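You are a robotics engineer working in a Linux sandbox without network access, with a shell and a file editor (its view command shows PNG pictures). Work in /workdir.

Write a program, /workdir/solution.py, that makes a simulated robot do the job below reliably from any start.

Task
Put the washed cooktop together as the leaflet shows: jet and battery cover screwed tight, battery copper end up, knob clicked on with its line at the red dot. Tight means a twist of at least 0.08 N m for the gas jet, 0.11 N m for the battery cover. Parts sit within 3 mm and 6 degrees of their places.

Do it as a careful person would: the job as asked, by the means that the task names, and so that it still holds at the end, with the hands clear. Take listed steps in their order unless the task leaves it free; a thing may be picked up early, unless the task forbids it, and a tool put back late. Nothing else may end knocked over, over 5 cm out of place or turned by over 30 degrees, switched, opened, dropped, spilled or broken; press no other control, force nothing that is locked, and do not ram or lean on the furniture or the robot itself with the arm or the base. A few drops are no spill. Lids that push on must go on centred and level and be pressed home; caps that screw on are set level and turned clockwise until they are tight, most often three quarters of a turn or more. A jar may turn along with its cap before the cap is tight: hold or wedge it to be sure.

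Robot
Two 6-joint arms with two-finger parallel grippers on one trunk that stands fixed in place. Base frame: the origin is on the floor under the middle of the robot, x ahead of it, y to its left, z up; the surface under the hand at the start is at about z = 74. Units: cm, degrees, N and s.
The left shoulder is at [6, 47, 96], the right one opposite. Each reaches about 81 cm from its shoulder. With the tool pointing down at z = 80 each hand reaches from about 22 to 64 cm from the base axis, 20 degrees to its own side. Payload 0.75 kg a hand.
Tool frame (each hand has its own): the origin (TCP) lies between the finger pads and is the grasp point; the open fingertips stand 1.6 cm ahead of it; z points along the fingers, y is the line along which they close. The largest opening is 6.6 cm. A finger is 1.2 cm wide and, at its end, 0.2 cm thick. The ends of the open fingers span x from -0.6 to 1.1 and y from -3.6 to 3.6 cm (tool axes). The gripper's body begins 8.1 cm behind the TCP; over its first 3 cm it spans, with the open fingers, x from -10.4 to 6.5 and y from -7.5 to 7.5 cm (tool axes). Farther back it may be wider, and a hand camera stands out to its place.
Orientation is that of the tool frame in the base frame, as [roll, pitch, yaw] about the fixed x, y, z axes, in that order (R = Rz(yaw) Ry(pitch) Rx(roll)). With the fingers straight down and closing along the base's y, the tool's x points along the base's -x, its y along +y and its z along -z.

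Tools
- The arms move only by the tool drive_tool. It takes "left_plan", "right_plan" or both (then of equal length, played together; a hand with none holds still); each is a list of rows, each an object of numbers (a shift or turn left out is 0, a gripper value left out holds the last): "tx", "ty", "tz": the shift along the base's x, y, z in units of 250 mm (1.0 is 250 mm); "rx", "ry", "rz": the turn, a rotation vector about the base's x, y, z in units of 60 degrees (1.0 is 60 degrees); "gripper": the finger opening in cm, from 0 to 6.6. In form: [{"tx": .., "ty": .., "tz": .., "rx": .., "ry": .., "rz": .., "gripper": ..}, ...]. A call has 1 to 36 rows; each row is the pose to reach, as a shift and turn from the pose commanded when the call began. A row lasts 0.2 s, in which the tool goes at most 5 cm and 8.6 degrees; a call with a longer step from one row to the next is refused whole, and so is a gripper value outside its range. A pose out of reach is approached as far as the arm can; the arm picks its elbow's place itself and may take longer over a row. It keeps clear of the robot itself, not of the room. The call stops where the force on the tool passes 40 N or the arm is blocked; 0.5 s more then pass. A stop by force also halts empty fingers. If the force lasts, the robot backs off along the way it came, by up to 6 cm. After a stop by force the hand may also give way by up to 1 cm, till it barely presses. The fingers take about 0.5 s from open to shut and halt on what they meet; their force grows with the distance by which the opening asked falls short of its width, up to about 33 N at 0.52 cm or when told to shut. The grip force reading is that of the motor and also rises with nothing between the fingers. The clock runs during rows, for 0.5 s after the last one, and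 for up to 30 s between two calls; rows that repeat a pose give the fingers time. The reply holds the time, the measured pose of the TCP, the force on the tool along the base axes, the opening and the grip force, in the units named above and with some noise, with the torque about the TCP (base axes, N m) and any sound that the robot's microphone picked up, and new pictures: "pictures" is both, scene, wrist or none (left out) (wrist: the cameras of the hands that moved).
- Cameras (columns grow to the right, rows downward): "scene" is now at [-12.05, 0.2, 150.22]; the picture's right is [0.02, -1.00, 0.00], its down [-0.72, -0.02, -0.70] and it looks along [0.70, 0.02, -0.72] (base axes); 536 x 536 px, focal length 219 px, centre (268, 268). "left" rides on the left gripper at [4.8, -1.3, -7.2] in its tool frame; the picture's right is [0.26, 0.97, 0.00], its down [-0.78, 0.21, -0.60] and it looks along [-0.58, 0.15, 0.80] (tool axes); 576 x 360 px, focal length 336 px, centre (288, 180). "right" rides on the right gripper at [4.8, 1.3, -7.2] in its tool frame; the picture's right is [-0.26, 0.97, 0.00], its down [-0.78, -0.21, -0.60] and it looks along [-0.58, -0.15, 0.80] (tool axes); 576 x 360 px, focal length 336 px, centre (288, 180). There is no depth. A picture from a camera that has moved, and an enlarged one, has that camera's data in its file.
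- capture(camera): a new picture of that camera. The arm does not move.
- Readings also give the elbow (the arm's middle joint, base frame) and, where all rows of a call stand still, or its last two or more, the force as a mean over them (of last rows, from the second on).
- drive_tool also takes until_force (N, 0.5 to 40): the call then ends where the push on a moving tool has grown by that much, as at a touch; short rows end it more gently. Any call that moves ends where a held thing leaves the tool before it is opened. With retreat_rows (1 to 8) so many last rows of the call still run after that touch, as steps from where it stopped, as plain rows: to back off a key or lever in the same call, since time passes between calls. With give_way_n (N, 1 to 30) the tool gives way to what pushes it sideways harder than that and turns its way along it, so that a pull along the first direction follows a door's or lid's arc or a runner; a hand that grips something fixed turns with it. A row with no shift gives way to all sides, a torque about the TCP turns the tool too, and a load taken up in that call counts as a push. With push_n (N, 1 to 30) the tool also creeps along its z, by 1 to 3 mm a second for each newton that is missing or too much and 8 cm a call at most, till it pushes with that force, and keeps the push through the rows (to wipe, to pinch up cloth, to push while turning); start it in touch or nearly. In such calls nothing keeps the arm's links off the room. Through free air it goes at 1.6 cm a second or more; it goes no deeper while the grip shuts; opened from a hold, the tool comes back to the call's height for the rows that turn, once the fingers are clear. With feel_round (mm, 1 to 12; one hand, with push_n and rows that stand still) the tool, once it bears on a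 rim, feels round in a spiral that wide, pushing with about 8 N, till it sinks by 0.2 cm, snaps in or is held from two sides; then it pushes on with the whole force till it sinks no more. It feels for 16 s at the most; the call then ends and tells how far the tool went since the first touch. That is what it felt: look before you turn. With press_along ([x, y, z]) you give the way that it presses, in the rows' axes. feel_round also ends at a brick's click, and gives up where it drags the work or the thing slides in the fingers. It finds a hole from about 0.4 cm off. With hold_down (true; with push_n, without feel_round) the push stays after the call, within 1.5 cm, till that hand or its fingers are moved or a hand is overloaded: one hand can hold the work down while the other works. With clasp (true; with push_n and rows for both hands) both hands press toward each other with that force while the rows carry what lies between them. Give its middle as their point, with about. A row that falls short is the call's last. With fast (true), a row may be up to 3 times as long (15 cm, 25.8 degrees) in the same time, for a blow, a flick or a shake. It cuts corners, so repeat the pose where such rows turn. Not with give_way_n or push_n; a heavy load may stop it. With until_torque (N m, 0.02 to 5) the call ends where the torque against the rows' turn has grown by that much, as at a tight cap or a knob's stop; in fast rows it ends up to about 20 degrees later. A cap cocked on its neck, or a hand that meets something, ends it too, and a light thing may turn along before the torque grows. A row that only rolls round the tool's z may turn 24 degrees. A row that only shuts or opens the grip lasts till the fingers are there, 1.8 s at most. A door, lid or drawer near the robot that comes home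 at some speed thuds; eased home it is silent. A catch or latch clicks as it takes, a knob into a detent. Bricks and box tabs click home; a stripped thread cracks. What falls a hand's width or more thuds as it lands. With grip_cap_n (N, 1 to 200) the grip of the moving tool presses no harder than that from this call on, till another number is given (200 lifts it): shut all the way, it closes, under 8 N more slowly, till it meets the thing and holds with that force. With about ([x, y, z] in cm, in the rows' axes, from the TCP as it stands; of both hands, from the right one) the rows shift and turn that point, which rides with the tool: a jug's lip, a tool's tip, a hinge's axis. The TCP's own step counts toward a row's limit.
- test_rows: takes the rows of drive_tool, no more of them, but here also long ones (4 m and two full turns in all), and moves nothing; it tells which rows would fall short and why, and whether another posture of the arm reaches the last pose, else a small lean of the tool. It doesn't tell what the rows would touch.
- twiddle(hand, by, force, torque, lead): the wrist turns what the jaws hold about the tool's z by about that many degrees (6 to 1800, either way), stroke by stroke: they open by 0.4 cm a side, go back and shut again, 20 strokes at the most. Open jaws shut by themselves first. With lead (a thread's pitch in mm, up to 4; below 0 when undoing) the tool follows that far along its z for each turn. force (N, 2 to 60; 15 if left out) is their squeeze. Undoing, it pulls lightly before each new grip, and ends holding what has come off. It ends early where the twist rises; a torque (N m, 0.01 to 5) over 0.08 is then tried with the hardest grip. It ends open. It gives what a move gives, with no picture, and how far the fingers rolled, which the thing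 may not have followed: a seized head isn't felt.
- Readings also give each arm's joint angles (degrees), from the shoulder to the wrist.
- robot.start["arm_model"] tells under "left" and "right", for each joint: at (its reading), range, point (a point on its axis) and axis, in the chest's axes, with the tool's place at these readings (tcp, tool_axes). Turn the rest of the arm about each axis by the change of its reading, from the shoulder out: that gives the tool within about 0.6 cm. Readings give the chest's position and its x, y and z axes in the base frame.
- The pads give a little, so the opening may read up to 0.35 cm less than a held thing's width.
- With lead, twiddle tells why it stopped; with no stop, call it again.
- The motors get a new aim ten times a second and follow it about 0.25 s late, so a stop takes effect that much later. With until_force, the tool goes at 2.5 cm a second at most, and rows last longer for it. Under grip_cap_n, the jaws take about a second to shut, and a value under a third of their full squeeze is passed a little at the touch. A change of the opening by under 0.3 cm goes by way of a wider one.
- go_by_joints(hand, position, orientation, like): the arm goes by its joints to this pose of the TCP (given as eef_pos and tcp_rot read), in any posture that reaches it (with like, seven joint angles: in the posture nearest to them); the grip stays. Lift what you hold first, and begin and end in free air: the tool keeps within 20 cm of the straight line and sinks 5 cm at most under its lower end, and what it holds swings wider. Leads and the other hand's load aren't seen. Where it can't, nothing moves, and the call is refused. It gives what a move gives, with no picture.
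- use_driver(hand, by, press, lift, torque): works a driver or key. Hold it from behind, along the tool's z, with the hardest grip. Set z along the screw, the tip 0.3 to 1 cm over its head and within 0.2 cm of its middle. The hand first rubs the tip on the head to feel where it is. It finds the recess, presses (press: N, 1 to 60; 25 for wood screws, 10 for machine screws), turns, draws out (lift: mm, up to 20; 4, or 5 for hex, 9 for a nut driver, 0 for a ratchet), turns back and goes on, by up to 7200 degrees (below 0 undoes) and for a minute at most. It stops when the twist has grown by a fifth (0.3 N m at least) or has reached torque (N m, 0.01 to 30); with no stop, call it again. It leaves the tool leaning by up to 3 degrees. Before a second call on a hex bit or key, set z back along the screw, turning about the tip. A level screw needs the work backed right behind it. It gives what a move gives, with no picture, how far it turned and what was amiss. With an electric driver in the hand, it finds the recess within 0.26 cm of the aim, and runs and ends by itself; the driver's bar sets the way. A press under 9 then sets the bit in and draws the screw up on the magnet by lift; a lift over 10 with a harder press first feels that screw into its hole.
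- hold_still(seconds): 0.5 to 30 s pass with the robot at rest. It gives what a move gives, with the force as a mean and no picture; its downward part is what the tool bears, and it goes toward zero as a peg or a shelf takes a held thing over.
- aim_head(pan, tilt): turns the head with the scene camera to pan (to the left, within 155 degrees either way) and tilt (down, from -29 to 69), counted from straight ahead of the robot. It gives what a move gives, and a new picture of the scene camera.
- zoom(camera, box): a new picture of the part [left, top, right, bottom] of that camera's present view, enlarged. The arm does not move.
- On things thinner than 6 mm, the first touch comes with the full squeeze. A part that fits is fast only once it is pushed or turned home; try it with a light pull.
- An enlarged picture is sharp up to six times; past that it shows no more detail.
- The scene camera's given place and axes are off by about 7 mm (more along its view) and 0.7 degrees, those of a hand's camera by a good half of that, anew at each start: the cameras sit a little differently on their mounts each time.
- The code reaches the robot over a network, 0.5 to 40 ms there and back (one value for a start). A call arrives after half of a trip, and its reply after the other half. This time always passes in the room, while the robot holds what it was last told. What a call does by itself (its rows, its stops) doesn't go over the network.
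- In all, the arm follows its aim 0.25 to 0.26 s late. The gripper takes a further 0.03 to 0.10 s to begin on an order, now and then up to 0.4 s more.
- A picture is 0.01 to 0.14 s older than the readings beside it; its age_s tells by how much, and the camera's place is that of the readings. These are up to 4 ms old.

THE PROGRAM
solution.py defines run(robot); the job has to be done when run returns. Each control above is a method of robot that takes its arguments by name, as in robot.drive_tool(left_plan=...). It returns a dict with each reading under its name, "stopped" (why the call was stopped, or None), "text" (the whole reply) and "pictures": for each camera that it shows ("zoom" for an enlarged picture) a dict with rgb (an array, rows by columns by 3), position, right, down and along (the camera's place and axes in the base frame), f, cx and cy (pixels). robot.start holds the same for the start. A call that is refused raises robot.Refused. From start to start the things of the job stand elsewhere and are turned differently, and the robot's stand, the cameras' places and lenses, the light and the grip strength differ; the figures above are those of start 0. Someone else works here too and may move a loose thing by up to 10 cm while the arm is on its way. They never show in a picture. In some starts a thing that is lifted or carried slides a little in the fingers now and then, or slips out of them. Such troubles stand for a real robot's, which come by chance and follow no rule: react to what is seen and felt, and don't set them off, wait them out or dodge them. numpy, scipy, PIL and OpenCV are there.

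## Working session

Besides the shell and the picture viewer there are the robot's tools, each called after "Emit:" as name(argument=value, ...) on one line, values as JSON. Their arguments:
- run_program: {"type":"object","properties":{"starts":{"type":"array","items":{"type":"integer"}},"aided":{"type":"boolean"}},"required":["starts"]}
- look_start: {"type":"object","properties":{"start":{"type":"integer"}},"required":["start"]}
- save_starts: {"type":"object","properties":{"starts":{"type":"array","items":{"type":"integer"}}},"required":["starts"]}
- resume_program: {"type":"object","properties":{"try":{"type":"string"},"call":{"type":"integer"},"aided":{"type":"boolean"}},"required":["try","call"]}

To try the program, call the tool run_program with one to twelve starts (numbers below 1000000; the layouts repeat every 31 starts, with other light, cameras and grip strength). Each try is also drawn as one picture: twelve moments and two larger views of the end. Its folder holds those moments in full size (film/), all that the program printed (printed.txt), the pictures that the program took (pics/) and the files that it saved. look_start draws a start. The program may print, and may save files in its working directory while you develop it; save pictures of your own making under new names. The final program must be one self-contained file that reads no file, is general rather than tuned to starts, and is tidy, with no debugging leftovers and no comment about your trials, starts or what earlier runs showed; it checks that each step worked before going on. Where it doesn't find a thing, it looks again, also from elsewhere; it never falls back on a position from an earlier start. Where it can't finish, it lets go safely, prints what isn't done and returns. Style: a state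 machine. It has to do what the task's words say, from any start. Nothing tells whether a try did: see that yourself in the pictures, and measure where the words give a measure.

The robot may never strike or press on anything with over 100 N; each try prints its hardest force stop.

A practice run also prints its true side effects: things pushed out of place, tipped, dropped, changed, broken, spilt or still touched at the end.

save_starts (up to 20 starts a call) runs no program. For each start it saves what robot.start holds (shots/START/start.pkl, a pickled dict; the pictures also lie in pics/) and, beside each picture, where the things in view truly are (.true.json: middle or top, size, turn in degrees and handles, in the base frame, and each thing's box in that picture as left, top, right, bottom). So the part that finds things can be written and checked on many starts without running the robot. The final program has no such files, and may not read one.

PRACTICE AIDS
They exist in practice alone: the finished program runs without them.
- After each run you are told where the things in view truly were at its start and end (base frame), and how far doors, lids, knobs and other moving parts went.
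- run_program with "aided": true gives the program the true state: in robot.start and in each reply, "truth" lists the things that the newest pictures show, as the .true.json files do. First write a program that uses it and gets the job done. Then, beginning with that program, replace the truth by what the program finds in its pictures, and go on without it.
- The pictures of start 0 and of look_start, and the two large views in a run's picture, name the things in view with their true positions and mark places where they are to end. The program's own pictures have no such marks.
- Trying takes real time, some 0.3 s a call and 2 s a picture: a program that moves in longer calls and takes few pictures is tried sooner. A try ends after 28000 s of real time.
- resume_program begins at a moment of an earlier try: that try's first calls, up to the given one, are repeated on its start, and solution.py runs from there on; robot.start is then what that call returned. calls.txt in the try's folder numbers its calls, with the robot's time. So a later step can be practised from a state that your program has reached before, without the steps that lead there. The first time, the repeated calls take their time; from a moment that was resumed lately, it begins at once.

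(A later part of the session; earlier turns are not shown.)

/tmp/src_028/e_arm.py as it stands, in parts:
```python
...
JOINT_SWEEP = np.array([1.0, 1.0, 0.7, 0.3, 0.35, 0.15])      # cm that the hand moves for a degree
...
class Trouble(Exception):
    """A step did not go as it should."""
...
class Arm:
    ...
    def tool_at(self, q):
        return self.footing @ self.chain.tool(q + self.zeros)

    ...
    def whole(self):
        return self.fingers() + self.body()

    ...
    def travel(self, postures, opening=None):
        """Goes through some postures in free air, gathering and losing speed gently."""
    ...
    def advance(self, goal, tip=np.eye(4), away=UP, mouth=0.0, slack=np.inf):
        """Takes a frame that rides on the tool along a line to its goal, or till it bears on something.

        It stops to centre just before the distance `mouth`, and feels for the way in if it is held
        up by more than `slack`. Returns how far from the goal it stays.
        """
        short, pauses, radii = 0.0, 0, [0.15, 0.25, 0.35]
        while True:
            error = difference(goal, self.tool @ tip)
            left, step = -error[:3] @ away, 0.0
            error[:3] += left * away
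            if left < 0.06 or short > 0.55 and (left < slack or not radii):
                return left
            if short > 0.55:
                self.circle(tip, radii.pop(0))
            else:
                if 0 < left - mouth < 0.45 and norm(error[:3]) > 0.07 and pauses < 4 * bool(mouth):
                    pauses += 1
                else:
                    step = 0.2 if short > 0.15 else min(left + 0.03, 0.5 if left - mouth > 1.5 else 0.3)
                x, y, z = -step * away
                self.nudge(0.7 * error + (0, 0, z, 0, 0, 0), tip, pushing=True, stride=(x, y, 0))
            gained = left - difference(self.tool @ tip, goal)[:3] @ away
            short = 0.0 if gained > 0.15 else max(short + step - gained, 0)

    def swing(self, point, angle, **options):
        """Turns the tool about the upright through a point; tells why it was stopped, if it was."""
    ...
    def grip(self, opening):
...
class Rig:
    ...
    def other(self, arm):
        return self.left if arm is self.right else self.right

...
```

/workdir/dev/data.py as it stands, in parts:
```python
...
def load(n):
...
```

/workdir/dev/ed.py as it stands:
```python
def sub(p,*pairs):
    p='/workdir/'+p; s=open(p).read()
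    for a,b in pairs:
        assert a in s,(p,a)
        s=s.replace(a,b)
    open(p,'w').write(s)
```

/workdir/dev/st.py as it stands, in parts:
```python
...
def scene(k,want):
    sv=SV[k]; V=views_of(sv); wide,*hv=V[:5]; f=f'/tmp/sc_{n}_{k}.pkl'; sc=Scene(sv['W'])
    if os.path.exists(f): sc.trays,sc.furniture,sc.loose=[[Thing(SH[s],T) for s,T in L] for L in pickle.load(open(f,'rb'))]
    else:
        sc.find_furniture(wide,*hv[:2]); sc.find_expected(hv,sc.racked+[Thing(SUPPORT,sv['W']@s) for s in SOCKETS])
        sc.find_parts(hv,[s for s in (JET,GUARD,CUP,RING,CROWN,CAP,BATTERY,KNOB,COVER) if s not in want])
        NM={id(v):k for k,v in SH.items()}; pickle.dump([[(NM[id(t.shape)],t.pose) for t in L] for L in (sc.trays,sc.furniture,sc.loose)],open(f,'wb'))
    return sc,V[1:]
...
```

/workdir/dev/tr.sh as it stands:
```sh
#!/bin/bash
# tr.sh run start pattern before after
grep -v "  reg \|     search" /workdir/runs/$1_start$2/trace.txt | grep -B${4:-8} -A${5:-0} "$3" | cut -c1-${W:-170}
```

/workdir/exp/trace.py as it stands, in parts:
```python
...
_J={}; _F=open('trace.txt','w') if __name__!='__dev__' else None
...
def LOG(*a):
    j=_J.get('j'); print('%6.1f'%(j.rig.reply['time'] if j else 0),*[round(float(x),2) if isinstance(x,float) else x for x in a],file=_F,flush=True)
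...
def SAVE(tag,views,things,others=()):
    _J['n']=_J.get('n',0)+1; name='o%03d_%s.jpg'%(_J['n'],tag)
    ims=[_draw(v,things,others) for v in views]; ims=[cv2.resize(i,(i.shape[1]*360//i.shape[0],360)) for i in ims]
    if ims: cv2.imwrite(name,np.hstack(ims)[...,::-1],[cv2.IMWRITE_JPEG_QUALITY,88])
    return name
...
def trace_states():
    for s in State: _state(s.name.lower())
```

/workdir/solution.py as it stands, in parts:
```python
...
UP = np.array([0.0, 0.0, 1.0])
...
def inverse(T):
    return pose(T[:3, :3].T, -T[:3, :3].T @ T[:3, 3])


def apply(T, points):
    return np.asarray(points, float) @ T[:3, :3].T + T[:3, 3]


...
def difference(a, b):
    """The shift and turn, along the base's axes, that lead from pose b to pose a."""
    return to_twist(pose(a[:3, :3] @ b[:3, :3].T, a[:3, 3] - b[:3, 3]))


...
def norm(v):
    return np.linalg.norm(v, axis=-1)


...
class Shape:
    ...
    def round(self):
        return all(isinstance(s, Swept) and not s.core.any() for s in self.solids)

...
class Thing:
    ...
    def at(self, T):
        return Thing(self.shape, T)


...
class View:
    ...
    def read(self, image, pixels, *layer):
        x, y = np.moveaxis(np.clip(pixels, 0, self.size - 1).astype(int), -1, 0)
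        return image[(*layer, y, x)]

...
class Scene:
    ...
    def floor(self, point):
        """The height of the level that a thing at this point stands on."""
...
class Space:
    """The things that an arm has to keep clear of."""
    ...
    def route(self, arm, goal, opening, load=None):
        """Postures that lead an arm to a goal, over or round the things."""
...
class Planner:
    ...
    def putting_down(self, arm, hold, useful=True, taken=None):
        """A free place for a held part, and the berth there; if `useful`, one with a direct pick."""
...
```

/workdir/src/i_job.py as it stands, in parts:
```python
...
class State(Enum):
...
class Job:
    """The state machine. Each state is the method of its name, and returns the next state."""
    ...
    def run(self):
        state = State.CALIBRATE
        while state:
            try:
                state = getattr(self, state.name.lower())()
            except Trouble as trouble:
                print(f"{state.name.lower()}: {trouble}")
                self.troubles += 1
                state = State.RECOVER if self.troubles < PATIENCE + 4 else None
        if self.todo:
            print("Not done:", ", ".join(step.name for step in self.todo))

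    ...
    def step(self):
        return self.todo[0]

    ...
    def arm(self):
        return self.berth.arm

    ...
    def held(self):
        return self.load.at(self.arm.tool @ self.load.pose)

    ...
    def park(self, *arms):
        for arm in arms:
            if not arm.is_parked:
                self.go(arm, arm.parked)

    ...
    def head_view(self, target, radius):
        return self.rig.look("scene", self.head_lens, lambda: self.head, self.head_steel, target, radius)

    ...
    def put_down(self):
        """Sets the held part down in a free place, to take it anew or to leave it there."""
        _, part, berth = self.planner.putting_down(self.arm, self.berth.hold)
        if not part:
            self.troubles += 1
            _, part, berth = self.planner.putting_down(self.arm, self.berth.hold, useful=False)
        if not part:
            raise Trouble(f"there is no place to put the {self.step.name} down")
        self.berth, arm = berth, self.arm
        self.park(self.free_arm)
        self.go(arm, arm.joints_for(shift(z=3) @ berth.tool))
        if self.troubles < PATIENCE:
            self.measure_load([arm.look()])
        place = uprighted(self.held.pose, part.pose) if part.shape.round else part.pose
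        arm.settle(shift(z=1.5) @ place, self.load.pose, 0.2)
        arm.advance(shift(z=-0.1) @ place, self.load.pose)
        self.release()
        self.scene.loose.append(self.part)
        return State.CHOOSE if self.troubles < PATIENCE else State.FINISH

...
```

```bash
cd /workdir; cat exp/drops.py; grep -h "left the tool" runs/02[3-8]*/trace.txt | grep TROUBLE | wc -l; for f in runs/02[3-8]*/trace.txt; do awk -v f=$f '/^ *[0-9.]+ [A-Z_]+ /{ if($2!="TROUBLE" && $2!="STOP" && $2!="SOUND" && $2!="COOKTOP" && $2!="TRUTH" && $2!="W"){st=$2; nm=$3" "$4; t0=$1}} /grip .* 0 ->/{tg=$1} /TROUBLE.*left the tool/{print f, st, nm, "since grip", $1-tg}' $f; done
```

```text
import glob as _glob
_J['dump']=1
_SUB={'A':slice(6,11),'B':slice(11,14),'C':slice(0,6)}
_PLAN=dict(__PLAN__)
_run0=run
def run(robot):
    n=None
    for f in _glob.glob('/workdir/shots/*/start.pkl'):
        s=_pickle.load(open(f,'rb'))
        if norm(np.array(s['left_eef_pos'])-robot.start['left_eef_pos'])+norm(np.array(s['right_eef_pos'])-robot.start['right_eef_pos'])<.1: n=int(f.split('/')[-2])
    sub=_PLAN.get(n,'B'); _J['sub']=STEPS[_SUB[sub]]; STEPS[:]=_J['sub']+[x for x in STEPS if x not in _J['sub']]; _J['rng']=np.random.default_rng(n or 0); _J['drops']={}; _J['most']=2 if sub=='B' else 1
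    print('subset',n,sub); _run0(robot)
_pick=Job.pick
def pick(self):
    r=_pick(self); k=_J['drops'].get(self.step.name,0)
    if k<_J['most']:
        _J['drops'][self.step.name]=k+1; g=_J['rng']; arm=self.arm
        to=unit((self.scene.cooktop.centre-arm.tool[:3,3])*(1,1,0))
        d=np.r_[g.uniform(-1.5,1.5,2),g.uniform(0,5)]+to*g.uniform(0,6)
        try:
            if arm.reaches(pose(at=d)@arm.tool): self.go(arm,arm.joints_for(pose(at=d)@arm.tool))
        except Trouble: pass
        LOG('DROP',self.step.name,d); arm.grip(min(self.berth.hold.opening+.5,6.6)); arm.grip(0)
        raise Trouble('test drop')
    return r
Job.pick=pick
_finish=Job.finish
def finish(self):
    _finish(self)
    if self.todo:
        LOG('GAVE UP',self.step.name); print('gave up',self.step.name); self.todo.pop(0); self.troubles=0; self.seated=False; self.scene.mistaken=[]
        if self.todo and self.step in _J['sub']: return State.SURVEY
Job.finish=finish
_survey=Job.survey
def survey(self):
    r=_survey(self); t=self.rig.reply.get('truth') or []; t=t if isinstance(t,list) else t.get('things',[])
    LOG('  TRUTH',[(x['name'][:14],np.round(x['centre'],1).tolist(),int(x.get('tilt',0))) for x in t if 'centre' in x and x.get('tilt',0)>3]); return r
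Job.survey=survey
_choose=Job.choose
def choose(self):
    if self.todo and self.step not in _J['sub']: self.todo=[]
    return _choose(self)
Job.choose=choose
trace_states()
10
runs/024_start109/trace.txt PICK pan support since grip 2.7
runs/024_start112/trace.txt CARRY burner cup since grip 3.8
runs/024_start112/trace.txt PICK burner cap since grip 2.3
runs/026_start20/trace.txt CARRY burner cap since grip 4.9
runs/026_start3/trace.txt PICK pan support since grip 2.3
runs/027_start0/trace.txt PICK pan support since grip 2.9
runs/027_start3/trace.txt CARRY pan support since grip 20.1
runs/028_start116/trace.txt PICK flame ring since grip 2.2
runs/028_start116/trace.txt HAND_OVER pan support since grip 4
runs/028_start119/trace.txt PICK flame ring since grip 2.2
```

```bash
cd /workdir; dev/tr.sh 027 3 "TROUBLE.*left the tool" 8 6 | cut -c1-220; dev/tr.sh 024 112 "TROUBLE.*left the tool" 5 5 | cut -c1-220;  dev/tr.sh 026 20 "TROUBLE.*left the tool" 5 5 | cut -c1-220
```

```text
 313.1    push [-0.05  0.01 -0.12 -0.21  0.21 -0.51] h 20.17 F [-6  6  1] lag [ 0.86 -0.77]
 314.0    push [ 0.08 -0.01 -0.06 -0.23  0.14 -0.3 ] h 20.33 F [-9  7  0] lag [ 0.9  -0.43]
 315.0    push [-0.06  0.04 -0.17 -0.12  0.11 -0.35] h 19.93 F [-9  7  0] lag [ 0.8  -0.22]
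 315.0   advance left -0.16 dt 8.5
 318.0   grip left 0 -> 1.73 32.9 
 319.1   grip right 2.1 -> 2.13 0.1 
 321.7 CARRY pan support 1
 338.1   STOP stopped in row 4 (left hand): the held thing left the tool; the commanded pose is now the measured one
 338.1 TROUBLE the left arm was stopped: stopped in row 4 (left hand): the held thing left the tool; the commanded pose is now the measured one
 338.1 RECOVER pan support 1
 338.1 SURVEY pan support 1
 343.5   sought ['support'] () got [] cpu 1.33
 356.0      hunt support [55.99 17.27 75.4 ] 6 -> 0.32 [57.46 20.34 77.21] 129.53 cpu 4.03
 368.2   snap o008_closer_support.jpg score 0.66 moved [ -2.34  -3.2   -5.65  11.66 -42.71  21.72] at [55.93 19.04 74.86] tilt 90.91
 368.2   TRUTH [('pan support fi', [55.9, 18.7, 74.9], 90)]
 595.3    push [-0.03  0.09 -0.18  1.09 -0.11  0.69] h -3.05 F [ 1 -1  4] lag [0.81 0.5 ]
 595.3   advance left -0.05 dt 8.4
 597.1   grip left 0 -> 5.59 32.4 
 599.4 CARRY burner cup
 600.9   STOP stopped in row 1 (left hand): the held thing left the tool; the commanded pose is now the measured one
 600.9 TROUBLE the left arm was stopped: stopped in row 1 (left hand): the held thing left the tool; the commanded pose is now the measured one
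 600.9 RECOVER burner cup
 600.9 SURVEY burner cup
 605.1   sought ['cup'] () got ['cup'] cpu 1.33
 605.1   found [('support', [34.0, -25.1, 78.6], 0), ('support', [40.0, -25.1, 78.6], 0), ('support', [45.9, -25.1, 78.6], 0), ('support', [33.9, -38.1, 78.6], 0), ('supp
 605.1 CHOOSE burner cup
--
 846.1    push [ 0.18 -0.12 -0.23 -0.49  1.86 -0.59] h -9.69 F [-10   1   5] lag [ 1.03 -0.56]
 847.1    push [ 0.07 -0.05 -0.19 -0.24  2.02 -0.69] h -9.96 F [-9  0  5] lag [ 0.88 -0.49]
 847.1   advance left -0.1 dt 8.6
 851.0   grip right 0 -> 3.63 33.0 
 853.3   STOP stopped in row 8 (right hand): the held thing left the tool; the commanded pose is now the measured one
 853.3 TROUBLE the right arm was stopped: stopped in row 8 (right hand): the held thing left the tool; the commanded pose is now the measured one
 853.3 RECOVER burner cap
 853.3 SURVEY burner cap
 857.3   sought ['cap'] () got ['cap'] cpu 6.96
 857.3   found [('support', [34.0, -25.1, 78.6], 0), ('support', [40.0, -25.1, 78.6], 0), ('support', [45.9, -25.1, 78.6], 0), ('support', [33.9, -38.1, 78.6], 0), ('supp
 857.3   cpu 9.37
1113.3    push [ 0.08  0.05 -0.12 -0.58  0.32 -0.87] h -9.9 F [-15  -4   7] lag [ 0.92 -0.73]
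1113.3   advance left 0.05 dt 7.6
1114.9   grip right 0 -> 3.64 26.1 
1117.0 CARRY burner cap
1119.8   STOP stopped in row 8 (right hand): the held thing left the tool; the commanded pose is now the measured one
1119.8 TROUBLE the right arm was stopped: stopped in row 8 (right hand): the held thing left the tool; the commanded pose is now the measured one
1119.8 RECOVER burner cap
1119.8 SURVEY burner cap
1124.8   sought ['cap'] () got ['cap'] cpu 8.8
1124.8   TRUTH []
1124.8   found [('support', [34.0, -30.0, 78.6], 0), ('support', [40.0, -29.9, 78.6], 0), ('support', [46.0, -29.9, 78.6], 0), ('support', [34.1, -43.0, 78.6], 0), ('supp
```

```bash
cd /workdir; cat > /tmp/e2.py <<'E'
exec(open('/workdir/dev/ed.py').read())
sub('src/e_arm.py',
('''        while True:
            error = difference(goal, self.tool @ tip)
''','''        for _ in range(80):
            error = difference(goal, self.tool @ tip)
'''),
('''            short = 0.0 if gained > 0.15 else max(short + step - gained, 0)
''','''            short = 0.0 if gained > 0.15 else max(short + step - gained, 0)
        raise Trouble(f"the {self.side} hand makes no headway")
'''))
sub('src/i_job.py',
('''        _, part, berth = self.planner.putting_down(self.arm, self.berth.hold)
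        if not part:
            self.troubles += 1
''','''        self.troubles += 1
        _, part, berth = self.planner.putting_down(self.arm, self.berth.hold)
        if not part:
'''))
E
python3 /tmp/e2.py
cat > exp/drops2.py <<'E'


# deliberate drops over the cooktop, while carrying
_J['dump']=1
_run0=run
def run(robot):
    _J['rng']=np.random.default_rng(int(abs(robot.start['left_eef_pos'][0])*1000)); _J['drops']={}; _run0(robot)
_go=Job.go
def go(self,arm,q,opening=None):
    g=_J['rng']
    if self.load and arm is self.arm and _J['state']=='carry' and self.step.name not in _J['drops']:
        _J['drops'][self.step.name]=1
        if g.uniform()<__P__:
            way=[arm.q]+Space(self.scene.things+self.rig.other(arm).whole()).route(arm,q,arm.opening,self.load)
            fine=[x for a,b in zip(way,way[1:]) for x in np.linspace(a,b,int(norm((b-a)*JOINT_SWEEP))+2)[1:]]
            over=[k for k,x in enumerate(fine) if self.scene.floor(self.load.at(arm.tool_at(x)@self.load.pose).centre)>78]
            k=over[0]+int(g.uniform(0,1.15)*(len(fine)-over[0])); k=min(k,len(fine)-1)
            arm.travel(fine[:k+1][::-1][::4][::-1])
            LOG('DROP',self.step.name,'at',apply(inverse(self.scene.cooktop.pose),self.held.centre)); arm.grip(min(self.berth.hold.opening+.5,6.6)); arm.grip(0)
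            raise Trouble('test drop')
    return _go(self,arm,q,opening)
Job.go=go
_finish=Job.finish
def finish(self):
    _finish(self)
    if self.todo:
        LOG('GAVE UP',self.step.name); print('gave up',self.step.name); self.todo.pop(0); self.troubles=0; self.seated=False; self.scene.mistaken=[]
        if self.todo: return State.SURVEY
Job.finish=finish
_survey=Job.survey
def survey(self):
    self.park(*self.rig.arms); v=self.head_view(apply(self.scene.cooktop.pose,(0,0,-3)),45)
    t=self.rig.reply.get('truth') or []; t=t if isinstance(t,list) else t.get('things',[])
    W=inverse(self.scene.cooktop.pose)
    known=self.scene.loose+self.scene.fitted
    if _J['drops']: LOG('  TRUTH',SAVE('survey',[self.head_view(self.scene.cooktop.centre,22)],[]),[(x['name'][:14],np.round(apply(W,x['centre']),1).tolist(),int(x.get('tilt',0))) for x in t if 'centre' in x and 'tray' not in x['name'] and 'cooktop' not in x['name'] and min(norm(p.centre-x['centre']) for p in known)>.5])
    return _survey(self)
Job.survey=survey
trace_states()
E
sed "s/__P__/0.5/" exp/drops2.py > /tmp/drops2.py; ./build.sh exp/trace.py /tmp/drops2.py; python3 -c "import ast;ast.parse(open('solution.py').read())"; cat build.sh; df -h /workdir | tail -1; du -sh runs
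```

```text
2508 solution.py
#!/bin/bash
cd /workdir; cat src/*.py "$@" > solution.py; python3 -c "import ast;ast.parse(open('/workdir/solution.py').read())"; wc -l solution.py
/dev/vda        252G  9.4G   72G  12% /
7.9G	runs
```

Emit:
run_program(starts=[0,2,4,6,8,9,11,14], aided=true)

```text
start 0: the program ran to its end; ended at 4831 s after 2303 calls; force stops 0; side effects: none; picture: runs/029_start0/film.png
truly, at the start (base frame, cm): single-burner cooktop middle [43.1, -1.6, 78.3], turned -91.0 degrees; drip guard middle [45.6, 34.5, 75.2], turned -90.0 degrees; burner cup middle [30.0, 16.5, 76.3], turned 104.0 degrees; flame ring middle [40.2, 21.4, 75.1], turned 156.0 degrees; burner crown middle [27.9, 26.6, 75.9], turned -22.0 degrees; burner cap middle [47.6, -25.3, 75.4], turned -48.0 degrees; pan support finger middle [29.1, -25.1, 78.6], turned -90.0 degrees; pan support finger middle [35.1, -25.2, 78.6], turned -90.0 degrees; pan support finger middle [41.1, -25.2, 78.6], turned -90.0 degrees; pan support finger middle [29.1, -38.1, 78.6], turned -90.0 degrees; pan support finger middle [35.1, -38.1, 78.6], turned -90.0 degrees; igniter battery middle [39.6, -44.3, 76.9], turned -166.0 degrees; gas jet middle [45.4, -43.9, 75.4], turned 144.0 degrees; battery cover middle [48.9, 48.2, 75.3], turned -178.0 degrees; gas knob middle [48.3, -33.1, 75.8], turned -31.0 degrees; cream parts tray middle [39.6, -32.0, 75.7], turned -90.0 degrees
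truly, at the end (base frame, cm): single-burner cooktop middle [43.0, -1.6, 78.3], turned -91.0 degrees; drip guard middle [45.7, -1.7, 81.6], turned 158.0 degrees; burner cup middle [45.5, -1.7, 82.7], turned 152.0 degrees; flame ring middle [45.5, -1.7, 84.7], turned -133.0 degrees; burner crown middle [43.3, 2.4, 82.6], turned -75.0 degrees; burner cap middle [45.5, -1.8, 84.8], turned 101.0 degrees; pan support finger middle [47.8, 4.9, 84.9], turned 71.0 degrees; pan support finger middle [47.6, -8.3, 84.9], turned -73.0 degrees; pan support finger middle [52.5, -1.8, 84.9], turned -1.0 degrees; pan support finger middle [40.0, 2.6, 84.9], turned 143.0 degrees; pan support finger middle [37.9, -1.2, 82.4], turned 170.0 degrees; battery cover middle [31.4, 5.8, 82.2], turned -178.0 degrees; gas knob middle [31.4, -8.2, 82.2], turned -91.0 degrees; cream parts tray middle [39.5, -32.0, 75.7], turned -90.0 degrees; cream parts tray middle [39.6, 29.0, 74.8], turned -90.0 degrees
carry: test drop
pick: the left arm was stopped: stopped in row 8 (left hand): the held thing left the tool; the commanded pose is now the measured one
carry: test drop
choose: the flame ring is not to be seen
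choose: the flame ring is not to be seen
choose: the flame ring is not to be seen
choose: the flame ring is not to be seen
choose: the flame ring is not to be seen
choose: the flame ring is not to be seen
choose: the flame ring is not to be seen
gave up flame ring
carry: test drop
choose: the burner crown is not to be seen
choose: the burner crown is not to be seen
choose: the burner crown is not to be seen
choose: the burner crown is not to be seen
choose: the burner crown is not to be seen
choose: the burner crown is not to be seen
choose: the burner crown is not to be seen
choose: the burner crown is not to be seen
gave up burner crown
check: the burner cap does not sit right
choose: the burner cap is not to be seen
choose: the burner cap is not where it was
choose: the burner cap is not to be seen
choose: the burner cap is not to be seen
choose: the burner cap is not to be seen
choose: the burner cap is not to be seen
choose: the burner cap is not to be seen
choose: the burner cap is not to be seen
gave up burner cap
carry: test drop
choose: the pan support 4 is not to be seen
choose: the pan support 4 is not to be seen
choose: the pan support 4 is not to be seen
choose: the pan support 4 is not to be seen
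choose: the pan support 4 is not to be seen
choose: the pan support 4 is not to be seen
choose: the pan support 4 is not to be seen
choose: the pan support 4 is not to be seen
choose: the pan support 4 is not to be seen
gave up pan support 4

start 2: the program ran to its end; ended at 4245 s after 2251 calls; force stops 0; side effects: none; picture: runs/029_start2/film.png
truly, at the start (base frame, cm): single-burner cooktop middle [46.3, -1.2, 78.3], turned -88.0 degrees; drip guard middle [54.1, 32.4, 75.2], turned -172.0 degrees; burner cup middle [56.0, 50.2, 75.9], turned 50.0 degrees; flame ring middle [41.9, 18.7, 75.1], turned 46.0 degrees; burner crown middle [50.8, 19.1, 75.9], turned 40.0 degrees; burner cap middle [56.0, -30.2, 75.3], turned 66.0 degrees; pan support finger middle [33.5, -25.5, 78.6], turned -90.0 degrees; pan support finger middle [39.5, -25.5, 78.6], turned -90.0 degrees; pan support finger middle [45.5, -25.4, 78.6], turned -90.0 degrees; pan support finger middle [33.6, -38.5, 78.6], turned -90.0 degrees; pan support finger middle [39.6, -38.5, 78.6], turned -90.0 degrees; igniter battery middle [46.8, -45.6, 76.9], turned 73.0 degrees; gas jet middle [40.7, -51.2, 75.0], turned 89.0 degrees; battery cover middle [34.2, 19.7, 75.7], turned -143.0 degrees; gas knob middle [54.5, -37.9, 75.8], turned -172.0 degrees; cream parts tray middle [44.0, -32.3, 75.7], turned -90.0 degrees
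truly, at the end (base frame, cm): single-burner cooktop middle [46.3, -1.2, 78.3], turned -89.0 degrees; drip guard middle [48.8, -1.0, 81.6], turned 86.0 degrees; burner cup middle [48.8, -1.1, 82.7], turned -9.0 degrees; flame ring middle [48.4, 3.1, 83.5], turned 44.0 degrees; burner crown middle [48.7, -1.1, 85.7], turned 96.0 degrees; burner cap middle [50.3, -5.4, 82.1], turned 53.0 degrees; pan support finger middle [50.8, 5.6, 84.9], turned 73.0 degrees; pan support finger middle [55.8, -1.0, 84.9], turned 1.0 degrees; pan support finger middle [43.1, 2.9, 84.9], turned 145.0 degrees; pan support finger middle [51.1, -7.7, 84.9], turned -71.0 degrees; pan support finger middle [47.3, 5.1, 83.3], turned 65.0 degrees; battery cover middle [34.4, 5.8, 82.2], turned -90.0 degrees; gas knob middle [34.9, -8.2, 82.2], turned -88.0 degrees; cream parts tray middle [44.0, -32.5, 75.7], turned -90.0 degrees; cream parts tray middle [46.2, 29.0, 74.8], turned -91.0 degrees
truly, parts that move: brown carton right bottom flap turns from 90 (shut) to 0 (open) degrees: -0 at the start, -0 to -0 on the way, -0 at the end; brown carton back top flap turns from 90 (shut) to 0 (open) degrees: 0 at the start, 0 to 0 on the way, 0 at the end
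carry: test drop
carry: test drop
carry: test drop
choose: the flame ring is not to be seen
choose: the flame ring is not to be seen
choose: the flame ring is not to be seen
choose: the flame ring is not to be seen
choose: the flame ring is not to be seen
choose: the flame ring is not to be seen
choose: the flame ring is not to be seen
choose: the flame ring is not to be seen
gave up flame ring
carry: test drop
choose: the burner crown is not to be seen
choose: the burner crown is not to be seen
choose: the burner crown is not to be seen
choose: the burner crown is not to be seen
choose: the burner crown is not to be seen
choose: the burner crown is not to be seen
choose: the burner crown is not to be seen
choose: the burner crown is not to be seen
gave up burner crown
carry: test drop
choose: the burner cap is not to be seen
choose: the burner cap is not to be seen
choose: the burner cap is not to be seen
choose: the burner cap is not to be seen
choose: the burner cap is not to be seen
choose: the burner cap is not to be seen
choose: the burner cap is not to be seen
choose: the burner cap is not to be seen
gave up burner cap
carry: test drop
choose: the pan support 4 is not to be seen
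choose: the pan support 4 is not to be seen
choose: the pan support 4 is not to be seen
choose: the pan support 4 is not to be seen
choose: the pan support 4 is not where it was
choose: the pan support 4 is not to be seen
choose: the pan support 4 is not to be seen
choose: the pan support 4 is not to be seen
choose: the pan support 4 is not to be seen
gave up pan support 4
carry: test drop
choose: the knob is not where it was

start 4: the program ran to its end; ended at 10161 s after 4266 calls; force stops 0; side effects: gr ring was dropped, not set down; gr pan was dropped, not set down; gr finger was dropped, not set down; picture: runs/029_start4/film.png
truly, at the start (base frame, cm): single-burner cooktop middle [43.0, -1.5, 78.3], turned -89.0 degrees; drip guard middle [50.6, 34.5, 75.2], turned -90.0 degrees; burner cup middle [33.0, 20.2, 76.3], turned 28.0 degrees; flame ring middle [37.1, 40.1, 75.1], turned 176.0 degrees; burner crown middle [42.9, 20.5, 75.9], turned -87.0 degrees; burner cap middle [53.8, -45.0, 75.4], turned 129.0 degrees; pan support finger middle [33.4, -25.8, 78.6], turned -88.0 degrees; pan support finger middle [39.4, -25.6, 78.6], turned -88.0 degrees; pan support finger middle [45.4, -25.3, 78.6], turned -88.0 degrees; pan support finger middle [34.0, -38.8, 78.6], turned -88.0 degrees; pan support finger middle [40.0, -38.6, 78.6], turned -88.0 degrees; igniter battery middle [46.1, -37.3, 76.9], turned -51.0 degrees; gas jet middle [71.0, -37.9, 75.0], turned 167.0 degrees; battery cover middle [39.3, 47.9, 75.3], turned 137.0 degrees; gas knob middle [51.7, -31.8, 75.8], turned -82.0 degrees; cream parts tray middle [44.6, 29.0, 74.8], turned -90.0 degrees
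truly, at the end (base frame, cm): single-burner cooktop middle [43.0, -1.5, 78.3], turned -89.0 degrees; drip guard middle [45.6, -1.5, 81.6], turned -45.0 degrees; burner cup middle [42.7, 2.1, 83.2], turned -23.0 degrees; flame ring middle [49.3, -1.4, 82.0], turned -70.0 degrees; burner crown middle [43.2, -5.3, 82.6], turned 57.0 degrees; burner cap middle [44.4, -2.3, 82.9], turned 140.0 degrees; pan support finger middle [50.8, -1.5, 83.1], turned 1.0 degrees; pan support finger middle [66.4, 4.2, 74.5], turned -176.0 degrees; pan support finger middle [45.2, -1.0, 83.3], turned 50.0 degrees; pan support finger middle [47.6, 5.2, 84.9], turned 73.0 degrees; battery cover middle [31.1, 5.5, 82.2], turned -39.0 degrees; gas knob middle [32.6, -3.3, 82.1], turned 74.0 degrees; cream parts tray middle [44.2, -32.2, 75.7], turned -87.0 degrees; cream parts tray middle [44.6, 29.0, 74.8], turned -90.0 degrees
 is not to be seen
choose: the burner cap is not to be seen
choose: the burner cap is not to be seen
choose: the burner cap is not to be seen
choose: the burner cap is not where it was
choose: the burner cap is not to be seen
gave up burner cap
carry: test drop
align: the pan support 1 has shifted in the hand
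check: the pan support 1 does not sit right
align: the pan support 1 has shifted in the hand
hand_over: no free way for the right arm
choose: the pan support 1 is not where it was
align: the pan support 1 has shifted in the hand
check: the pan support 1 does not sit right
gave up pan support 1
carry: test drop
choose: there is no way to take hold of the pan support 5
choose: the pan support 5 is not where it was
choose: there is no way to take hold of the pan support 5
choose: there is no way to take hold of the pan support 5
choose: the pan support 5 is not where it was
choose: the pan support 5 is not where it was
choose: there is no way to take hold of the pan support 5
choose: the pan support 5 is not where it was
choose: the pan support 5 is not where it was
gave up pan support 5
choose: the pan support 3 is not where it was
choose: there is no way to take hold of the pan support 3
choose: the pan support 3 is not where it was
choose: there is no way to take hold of the pan support 3
choose: there is no way to take hold of the pan support 3
choose: there is no way to take hold of the pan support 3
choose: there is no way to take hold of the pan support 3
choose: there is no way to take hold of the pan support 3
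choose: there is no way to take hold of the pan support 3
gave up pan support 3
choose: there is no way to take hold of the pan support 4
choose: there is no way to take hold of the pan support 4
choose: there is no way to take hold of the pan support 4
choose: there is no way to take hold of the pan support 4
choose: there is no way to take hold of the pan support 4
choose: there is no way to take hold of the pan support 4
choose: there is no way to take hold of the pan support 4
choose: there is no way to take hold of the pan support 4
choose: there is no way to take hold of the pan support 4
gave up pan support 4
carry: test drop
choose: the knob is not where it was
choose: the knob is not to be seen
choose: the knob is not to be seen
choose: the knob is not to be seen
choose: the knob is not to be seen
choose: the knob is not to be seen
choose: the knob is not to be seen
choose: the knob is not to be seen
gave up knob
carry: test drop

start 6: the program ran to its end; ended at 5460 s after 2522 calls; force stops 2, the hardest at 41 N; side effects: none; picture: runs/029_start6/film.png
truly, at the start (base frame, cm): single-burner cooktop middle [50.5, -1.7, 78.3], turned -92.0 degrees; drip guard middle [54.4, 36.7, 75.2], turned -166.0 degrees; burner cup middle [42.0, 21.4, 76.3], turned 73.0 degrees; flame ring middle [56.7, 22.6, 75.1], turned 87.0 degrees; burner crown middle [38.2, 33.9, 75.9], turned 159.0 degrees; burner cap middle [54.4, -35.4, 75.3], turned -107.0 degrees; pan support finger middle [41.9, -25.8, 78.6], turned -89.0 degrees; pan support finger middle [47.9, -25.7, 78.6], turned -89.0 degrees; pan support finger middle [53.9, -25.6, 78.6], turned -89.0 degrees; pan support finger middle [42.2, -38.8, 78.6], turned -89.0 degrees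; pan support finger middle [48.2, -38.7, 78.6], turned -89.0 degrees; igniter battery middle [48.2, -44.4, 76.9], turned -76.0 degrees; gas jet middle [58.9, -41.3, 75.4], turned -17.0 degrees; battery cover middle [34.2, 48.8, 75.3], turned -88.0 degrees; gas knob middle [65.2, -36.0, 75.8], turned -55.0 degrees; cream parts tray middle [52.6, -32.4, 75.7], turned -89.0 degrees
truly, at the end (base frame, cm): single-burner cooktop middle [50.4, -1.8, 78.3], turned -92.0 degrees; drip guard middle [52.9, -1.9, 81.6], turned 86.0 degrees; burner cup middle [52.9, -1.8, 82.7], turned 154.0 degrees; flame ring middle [53.0, -1.6, 84.7], turned 93.0 degrees; burner crown middle [53.0, -1.8, 85.3], turned -53.0 degrees; pan support finger middle [60.0, -2.2, 84.9], turned -2.0 degrees; pan support finger middle [55.4, 4.7, 84.9], turned 70.0 degrees; pan support finger middle [47.5, 2.4, 84.9], turned 142.0 degrees; pan support finger middle [47.2, -5.7, 84.9], turned -146.0 degrees; pan support finger middle [54.9, -8.6, 84.9], turned -74.0 degrees; battery cover middle [39.0, 5.9, 82.2], turned 21.0 degrees; gas knob middle [38.2, -10.4, 82.2], turned -92.0 degrees; cream parts tray middle [52.2, -32.6, 75.7], turned -88.0 degrees; cream parts tray middle [49.6, 29.0, 74.8], turned -90.0 degrees
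carry: test drop
carry: test drop
choose: the burner cap is not to be seen
choose: the burner cap is not to be seen
choose: the burner cap is not to be seen
choose: the burner cap is not to be seen
choose: the burner cap is not to be seen
choose: the burner cap is not to be seen
choose: the burner cap is not to be seen
choose: the burner cap is not to be seen
gave up burner cap
carry: test drop
align: the pan support 1 has shifted in the hand
insert: the pan support 1 does not go in
align: the pan support 1 has shifted in the hand
align: the pan support 1 has shifted in the hand
align: the pan support 1 has shifted in the hand
hand_over: the left arm was stopped: stopped in row 4 (left hand): the force on the tool passed its limit at 40 N (the readings are from after the stop); the commanded pose is now the measured one
align: the pan support 1 has shifted in the hand
gave up pan support 1
pick: the left arm was stopped: stopped in row 2 (left hand): the force on the tool passed its limit at 41 N (the readings are from after the stop); the commanded pose is now the measured one
carry: test drop
choose: the knob is not to be seen
choose: the knob is not to be seen
choose: the knob is not to be seen
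choose: the knob is not to be seen
choose: the knob is not to be seen
choose: the knob is not to be seen
choose: the knob is not to be seen
choose: the knob is not to be seen
gave up knob
carry: test drop

start 8: the program ran to its end; ended at 3973 s after 2169 calls; force stops 0; side effects: none; picture: runs/029_start8/film.png
truly, at the start (base frame, cm): single-burner cooktop middle [42.1, -1.5, 78.3], turned -90.0 degrees; drip guard middle [45.3, 36.8, 75.2], turned -90.0 degrees; burner cup middle [42.5, 18.5, 76.3], turned 87.0 degrees; flame ring middle [50.4, 20.9, 75.1], turned -90.0 degrees; burner crown middle [29.2, 27.3, 75.9], turned -109.0 degrees; burner cap middle [52.2, -19.0, 75.3], turned -77.0 degrees; pan support finger middle [29.1, -25.1, 78.6], turned -90.0 degrees; pan support finger middle [35.1, -25.1, 78.6], turned -90.0 degrees; pan support finger middle [41.1, -25.1, 78.6], turned -90.0 degrees; pan support finger middle [29.1, -38.1, 78.6], turned -90.0 degrees; pan support finger middle [35.1, -38.1, 78.6], turned -90.0 degrees; igniter battery middle [38.9, -45.1, 76.9], turned -136.0 degrees; gas jet middle [57.3, -51.7, 75.0], turned -15.0 degrees; battery cover middle [33.7, 38.0, 75.7], turned -135.0 degrees; gas knob middle [44.0, -34.0, 75.8], turned -116.0 degrees; cream parts tray middle [39.6, -32.0, 75.7], turned -90.0 degrees
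truly, at the end (base frame, cm): single-burner cooktop middle [42.0, -1.5, 78.3], turned -91.0 degrees; drip guard middle [44.6, -1.5, 81.6], turned -167.0 degrees; burner cup middle [46.8, 2.6, 83.7], turned 22.0 degrees; flame ring middle [44.5, -2.8, 82.2], turned -120.0 degrees; burner crown middle [44.6, -3.3, 83.4], turned -82.0 degrees; burner cap middle [64.4, -6.6, 75.9], turned -26.0 degrees; pan support finger middle [42.1, -6.1, 82.6], turned 22.0 degrees; pan support finger middle [46.6, -8.2, 84.9], turned -73.0 degrees; pan support finger middle [46.8, 5.1, 84.9], turned 71.0 degrees; pan support finger middle [51.5, -1.6, 84.9], turned -1.0 degrees; pan support finger middle [39.0, 2.7, 84.9], turned 143.0 degrees; battery cover middle [30.3, 5.9, 82.2], turned -155.0 degrees; gas knob middle [30.5, -8.1, 82.2], turned -89.0 degrees; cream parts tray middle [39.6, -32.0, 75.7], turned -90.0 degrees; cream parts tray middle [41.4, 30.0, 74.8], turned -90.0 degrees
carry: test drop
choose: the burner cup is not where it was
choose: the burner cup is not where it was
choose: the burner cup is not to be seen
choose: the burner cup is not to be seen
choose: the burner cup is not to be seen
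choose: the burner cup is not to be seen
choose: the burner cup is not to be seen
choose: the burner cup is not to be seen
gave up burner cup
carry: test drop
choose: the flame ring is not to be seen
choose: the flame ring is not to be seen
choose: the flame ring is not to be seen
choose: the flame ring is not to be seen
choose: the flame ring is not to be seen
choose: the flame ring is not to be seen
choose: the flame ring is not to be seen
choose: the flame ring is not to be seen
gave up flame ring
carry: test drop
insert: the burner crown does not go in
check: the burner crown does not sit right
choose: the burner crown is not to be seen
choose: the burner crown is not to be seen
choose: the burner crown is not to be seen
choose: the burner crown is not to be seen
choose: the burner crown is not to be seen
choose: the burner crown is not to be seen
gave up burner crown
carry: test drop
choose: there is no way to take hold of the burner cap
choose: there is no way to take hold of the burner cap
choose: there is no way to take hold of the burner cap
choose: there is no way to take hold of the burner cap
choose: there is no way to take hold of the burner cap
choose: there is no way to take hold of the burner cap
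choose: there is no way to take hold of the burner cap
choose: there is no way to take hold of the burner cap
gave up burner cap
carry: test drop
choose: the pan support 4 is not to be seen
choose: the pan support 4 is not to be seen
choose: the pan support 4 is not to be seen
choose: the pan support 4 is not to be seen
choose: the pan support 4 is not to be seen
choose: the pan support 4 is not to be seen
choose: the pan support 4 is not to be seen
choose: the pan support 4 is not to be seen
choose: the pan support 4 is not to be seen
gave up pan support 4
carry: test drop

start 9: the program ran to its end; ended at 3968 s after 2059 calls; force stops 0; side effects: none; picture: runs/029_start9/film.png
truly, at the start (base frame, cm): single-burner cooktop middle [47.5, -1.6, 78.3], turned -89.0 degrees; drip guard middle [50.6, 34.5, 75.2], turned -90.0 degrees; burner cup middle [55.4, 20.3, 76.3], turned 47.0 degrees; flame ring middle [32.3, 51.1, 74.7], turned 82.0 degrees; burner crown middle [33.0, 20.8, 75.9], turned 81.0 degrees; burner cap middle [66.1, -39.1, 74.9], turned -24.0 degrees; pan support finger middle [34.1, -25.1, 78.6], turned -90.0 degrees; pan support finger middle [40.1, -25.1, 78.6], turned -90.0 degrees; pan support finger middle [46.1, -25.1, 78.6], turned -90.0 degrees; pan support finger middle [34.1, -38.1, 78.6], turned -90.0 degrees; pan support finger middle [40.1, -38.1, 78.6], turned -90.0 degrees; igniter battery middle [44.9, -34.6, 76.9], turned -108.0 degrees; gas jet middle [62.3, -50.5, 75.0], turned -170.0 degrees; battery cover middle [39.5, 39.0, 75.7], turned 134.0 degrees; gas knob middle [50.5, -30.6, 75.8], turned 7.0 degrees; cream parts tray middle [44.6, -32.0, 75.7], turned -90.0 degrees
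truly, at the end (base frame, cm): single-burner cooktop middle [47.5, -1.6, 78.3], turned -89.0 degrees; drip guard middle [50.2, -1.7, 81.6], turned -58.0 degrees; burner cup middle [41.3, 28.2, 76.3], turned 135.0 degrees; flame ring middle [49.7, -1.5, 82.2], turned 167.0 degrees; burner crown middle [49.6, -1.0, 83.6], turned -116.0 degrees; burner cap middle [52.9, -5.2, 82.0], turned 136.0 degrees; pan support finger middle [34.1, -25.2, 78.6], turned -90.0 degrees; pan support finger middle [67.6, -5.6, 76.9], turned 167.0 degrees; pan support finger middle [46.1, -25.2, 78.6], turned -90.0 degrees; pan support finger middle [34.1, -38.2, 78.6], turned -90.0 degrees; pan support finger middle [58.9, -2.8, 81.1], turned 1.0 degrees; igniter battery middle [44.9, -34.6, 76.9], turned -108.0 degrees; gas jet middle [49.4, -2.6, 81.7], turned -45.0 degrees; battery cover middle [39.5, 39.0, 75.7], turned 134.0 degrees; gas knob middle [50.5, -30.6, 75.8], turned 7.0 degrees; cooktop leaflet middle [78.0, 0.8, 87.3], turned -98.0 degrees
carry: test drop
choose: the gas jet is not to be seen
choose: the gas jet is not to be seen
choose: the gas jet is not to be seen
choose: the gas jet is not to be seen
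choose: the gas jet is not to be seen
choose: the gas jet is not to be seen
choose: the gas jet is not to be seen
choose: the gas jet is not to be seen
gave up gas jet
insert: the burner cup does not go in
insert: the burner cup does not go in
insert: the burner cup does not go in
insert: the burner cup does not go in
insert: the burner cup does not go in
insert: the burner cup does not go in
insert: the burner cup does not go in
insert: the burner cup does not go in
gave up burner cup
carry: test drop
choose: the flame ring is not to be seen
choose: the flame ring is not to be seen
choose: the flame ring is not to be seen
choose: the flame ring is not to be seen
choose: the flame ring is not to be seen
choose: the flame ring is not to be seen
choose: the flame ring is not to be seen
choose: the flame ring is not to be seen
gave up flame ring
carry: test drop
choose: the burner crown is not to be seen
choose: the burner crown is not to be seen
choose: the burner crown is not to be seen
choose: the burner crown is not to be seen
choose: the burner crown is not to be seen
choose: the burner crown is not to be seen
choose: the burner crown is not to be seen
choose: the burner crown is not to be seen
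gave up burner crown
check: the burner cap does not sit right
choose: the burner cap is not where it was
choose: the burner cap is not to be seen
choose: the burner cap is not to be seen
choose: the burner cap is not where it was
choose: the burner cap is not to be seen
choose: the burner cap is not to be seen
choose: the burner cap is not to be seen
choose: the burner cap is not to be seen
gave up burner cap
carry: test drop
insert: the pan support 1 does not go in
insert: the pan support 1 does not go in
align: the pan support 1 has shifted in the hand
insert: the pan support 1 does not go in
insert: the pan support 1 does not go in
insert: the pan support 1 does not go in
check: the pan support 1 does not sit right
finish: no free way for the right arm
finish: no free way for the right arm
finish: no free way for the right arm
finish: no free way for the right arm
Not done: pan support 1, pan support 2, pan support 5, pan support 3, pan support 4, battery, knob, battery cover

start 11: the program ran to its end; ended at 3679 s after 1748 calls; force stops 0; side effects: none; picture: runs/029_start11/film.png
truly, at the start (base frame, cm): single-burner cooktop middle [45.5, -6.1, 78.3], turned -91.0 degrees; drip guard middle [56.0, 33.2, 75.2], turned -15.0 degrees; burner cup middle [40.0, 37.3, 76.3], turned 121.0 degrees; flame ring middle [49.6, 16.7, 75.1], turned 157.0 degrees; burner crown middle [37.1, 23.0, 75.9], turned -74.0 degrees; burner cap middle [61.6, -23.4, 75.8], turned 46.0 degrees; pan support finger middle [36.8, -32.6, 78.6], turned -85.0 degrees; pan support finger middle [42.8, -32.0, 78.6], turned -85.0 degrees; pan support finger middle [48.7, -31.5, 78.6], turned -85.0 degrees; pan support finger middle [37.9, -45.5, 78.6],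 turned -85.0 degrees; pan support finger middle [43.9, -45.0, 78.6], turned -85.0 degrees; gas jet middle [52.4, -48.8, 75.4], turned 29.0 degrees; battery cover middle [33.0, 29.5, 75.7], turned 170.0 degrees; gas knob middle [60.9, -40.4, 75.8], turned -19.0 degrees; cream parts tray middle [47.9, -38.5, 75.7], turned -85.0 degrees; cream parts tray middle [46.7, 27.6, 74.8], turned -99.0 degrees
truly, at the end (base frame, cm): single-burner cooktop middle [45.4, -6.1, 78.3], turned -91.0 degrees; drip guard middle [48.0, -6.1, 81.6], turned -84.0 degrees; burner cup middle [47.9, -6.1, 82.7], turned -90.0 degrees; flame ring middle [47.8, -6.1, 84.7], turned -137.0 degrees; burner crown middle [47.9, -6.2, 85.3], turned 115.0 degrees; burner cap middle [47.9, -6.2, 87.0], turned 56.0 degrees; pan support finger middle [55.0, -6.3, 84.9], turned -1.0 degrees; pan support finger middle [42.5, -1.9, 84.9], turned 143.0 degrees; pan support finger middle [50.0, -12.8, 84.9], turned -73.0 degrees; pan support finger middle [50.3, 0.5, 84.9], turned 71.0 degrees; pan support finger middle [45.8, -13.7, 82.7], turned 154.0 degrees; battery cover middle [33.9, 1.4, 82.2], turned -152.0 degrees; gas knob middle [49.2, -20.8, 75.3], turned 17.0 degrees; cream parts tray middle [47.7, -38.6, 75.7], turned -85.0 degrees; cream parts tray middle [46.7, 27.6, 74.8], turned -99.0 degrees
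carry: test drop
carry: test drop
carry: test drop
choose: the pan support 4 is not to be seen
choose: the pan support 4 is not to be seen
choose: the pan support 4 is not to be seen
choose: the pan support 4 is not to be seen
choose: the pan support 4 is not where it was
choose: the pan support 4 is not to be seen
choose: the pan support 4 is not to be seen
choose: the pan support 4 is not to be seen
gave up pan support 4
carry: test drop
choose: there is no way to take hold of the knob
choose: there is no way to take hold of the knob
choose: there is no way to take hold of the knob
choose: there is no way to take hold of the knob
choose: there is no way to take hold of the knob
choose: there is no way to take hold of the knob
choose: there is no way to take hold of the knob
choose: there is no way to take hold of the knob
gave up knob

start 14: the program ran to its end; ended at 4809 s after 2259 calls; force stops 0; side effects: none; picture: runs/029_start14/film.png
truly, at the start (base frame, cm): single-burner cooktop middle [42.1, -1.5, 78.3], turned -90.0 degrees; drip guard middle [44.8, 35.0, 75.2], turned -89.0 degrees; burner cup middle [29.1, 18.9, 76.3], turned -162.0 degrees; flame ring middle [45.4, 18.8, 75.1], turned -169.0 degrees; burner crown middle [31.0, 27.3, 75.9], turned -145.0 degrees; burner cap middle [62.8, -47.1, 74.9], turned -87.0 degrees; pan support finger middle [29.1, -25.1, 78.6], turned -90.0 degrees; pan support finger middle [35.1, -25.1, 78.6], turned -90.0 degrees; pan support finger middle [41.1, -25.1, 78.6], turned -90.0 degrees; pan support finger middle [29.1, -38.1, 78.6], turned -90.0 degrees; pan support finger middle [35.1, -38.1, 78.6], turned -90.0 degrees; igniter battery middle [41.5, -44.0, 76.9], turned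 113.0 degrees; gas jet middle [43.7, -35.9, 75.4], turned 33.0 degrees; battery cover middle [36.1, 20.7, 75.7], turned 111.0 degrees; gas knob middle [52.1, -33.4, 75.8], turned -66.0 degrees; cream parts tray middle [39.6, -32.0, 75.7], turned -90.0 degrees
truly, at the end (base frame, cm): single-burner cooktop middle [42.0, -1.6, 78.3], turned -91.0 degrees; drip guard middle [44.5, -1.7, 81.6], turned 178.0 degrees; burner cup middle [44.6, -1.7, 82.7], turned -106.0 degrees; flame ring middle [44.6, -1.7, 84.7], turned 90.0 degrees; burner cap middle [44.5, -1.7, 87.0], turned -50.0 degrees; pan support finger middle [37.1, -9.1, 81.3], turned -125.0 degrees; pan support finger middle [46.7, 4.9, 84.9], turned 71.0 degrees; pan support finger middle [46.6, -8.3, 84.9], turned -73.0 degrees; pan support finger middle [51.5, -1.7, 84.9], turned -1.0 degrees; pan support finger middle [38.9, 2.5, 84.9], turned 143.0 degrees; battery cover middle [30.3, 5.7, 82.2], turned 164.0 degrees; gas knob middle [46.0, -33.3, 75.8], turned 121.0 degrees; cream parts tray middle [39.6, -32.0, 75.7], turned -90.0 degrees; cream parts tray middle [38.9, 29.4, 74.8], turned -89.0 degrees
carry: test drop
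carry: test drop
choose: the burner cap is not where it was
choose: the burner cap is not to be seen
choose: the burner cap is not to be seen
choose: the burner cap is not to be seen
choose: the burner cap is not to be seen
choose: the burner cap is not to be seen
carry: test drop
carry: test drop
carry: test drop
choose: the pan support 4 is not to be seen
choose: the pan support 4 is not to be seen
choose: the pan support 4 is not to be seen
choose: the pan support 4 is not to be seen
choose: the pan support 4 is not to be seen
choose: the pan support 4 is not to be seen
choose: the pan support 4 is not to be seen
choose: the pan support 4 is not to be seen
gave up pan support 4
insert: the knob does not go in
insert: the knob does not go in
insert: the knob does not go in
insert: the knob does not go in
insert: the knob does not go in
insert: the knob does not go in
insert: the knob does not go in
insert: the knob does not go in
gave up knob
```

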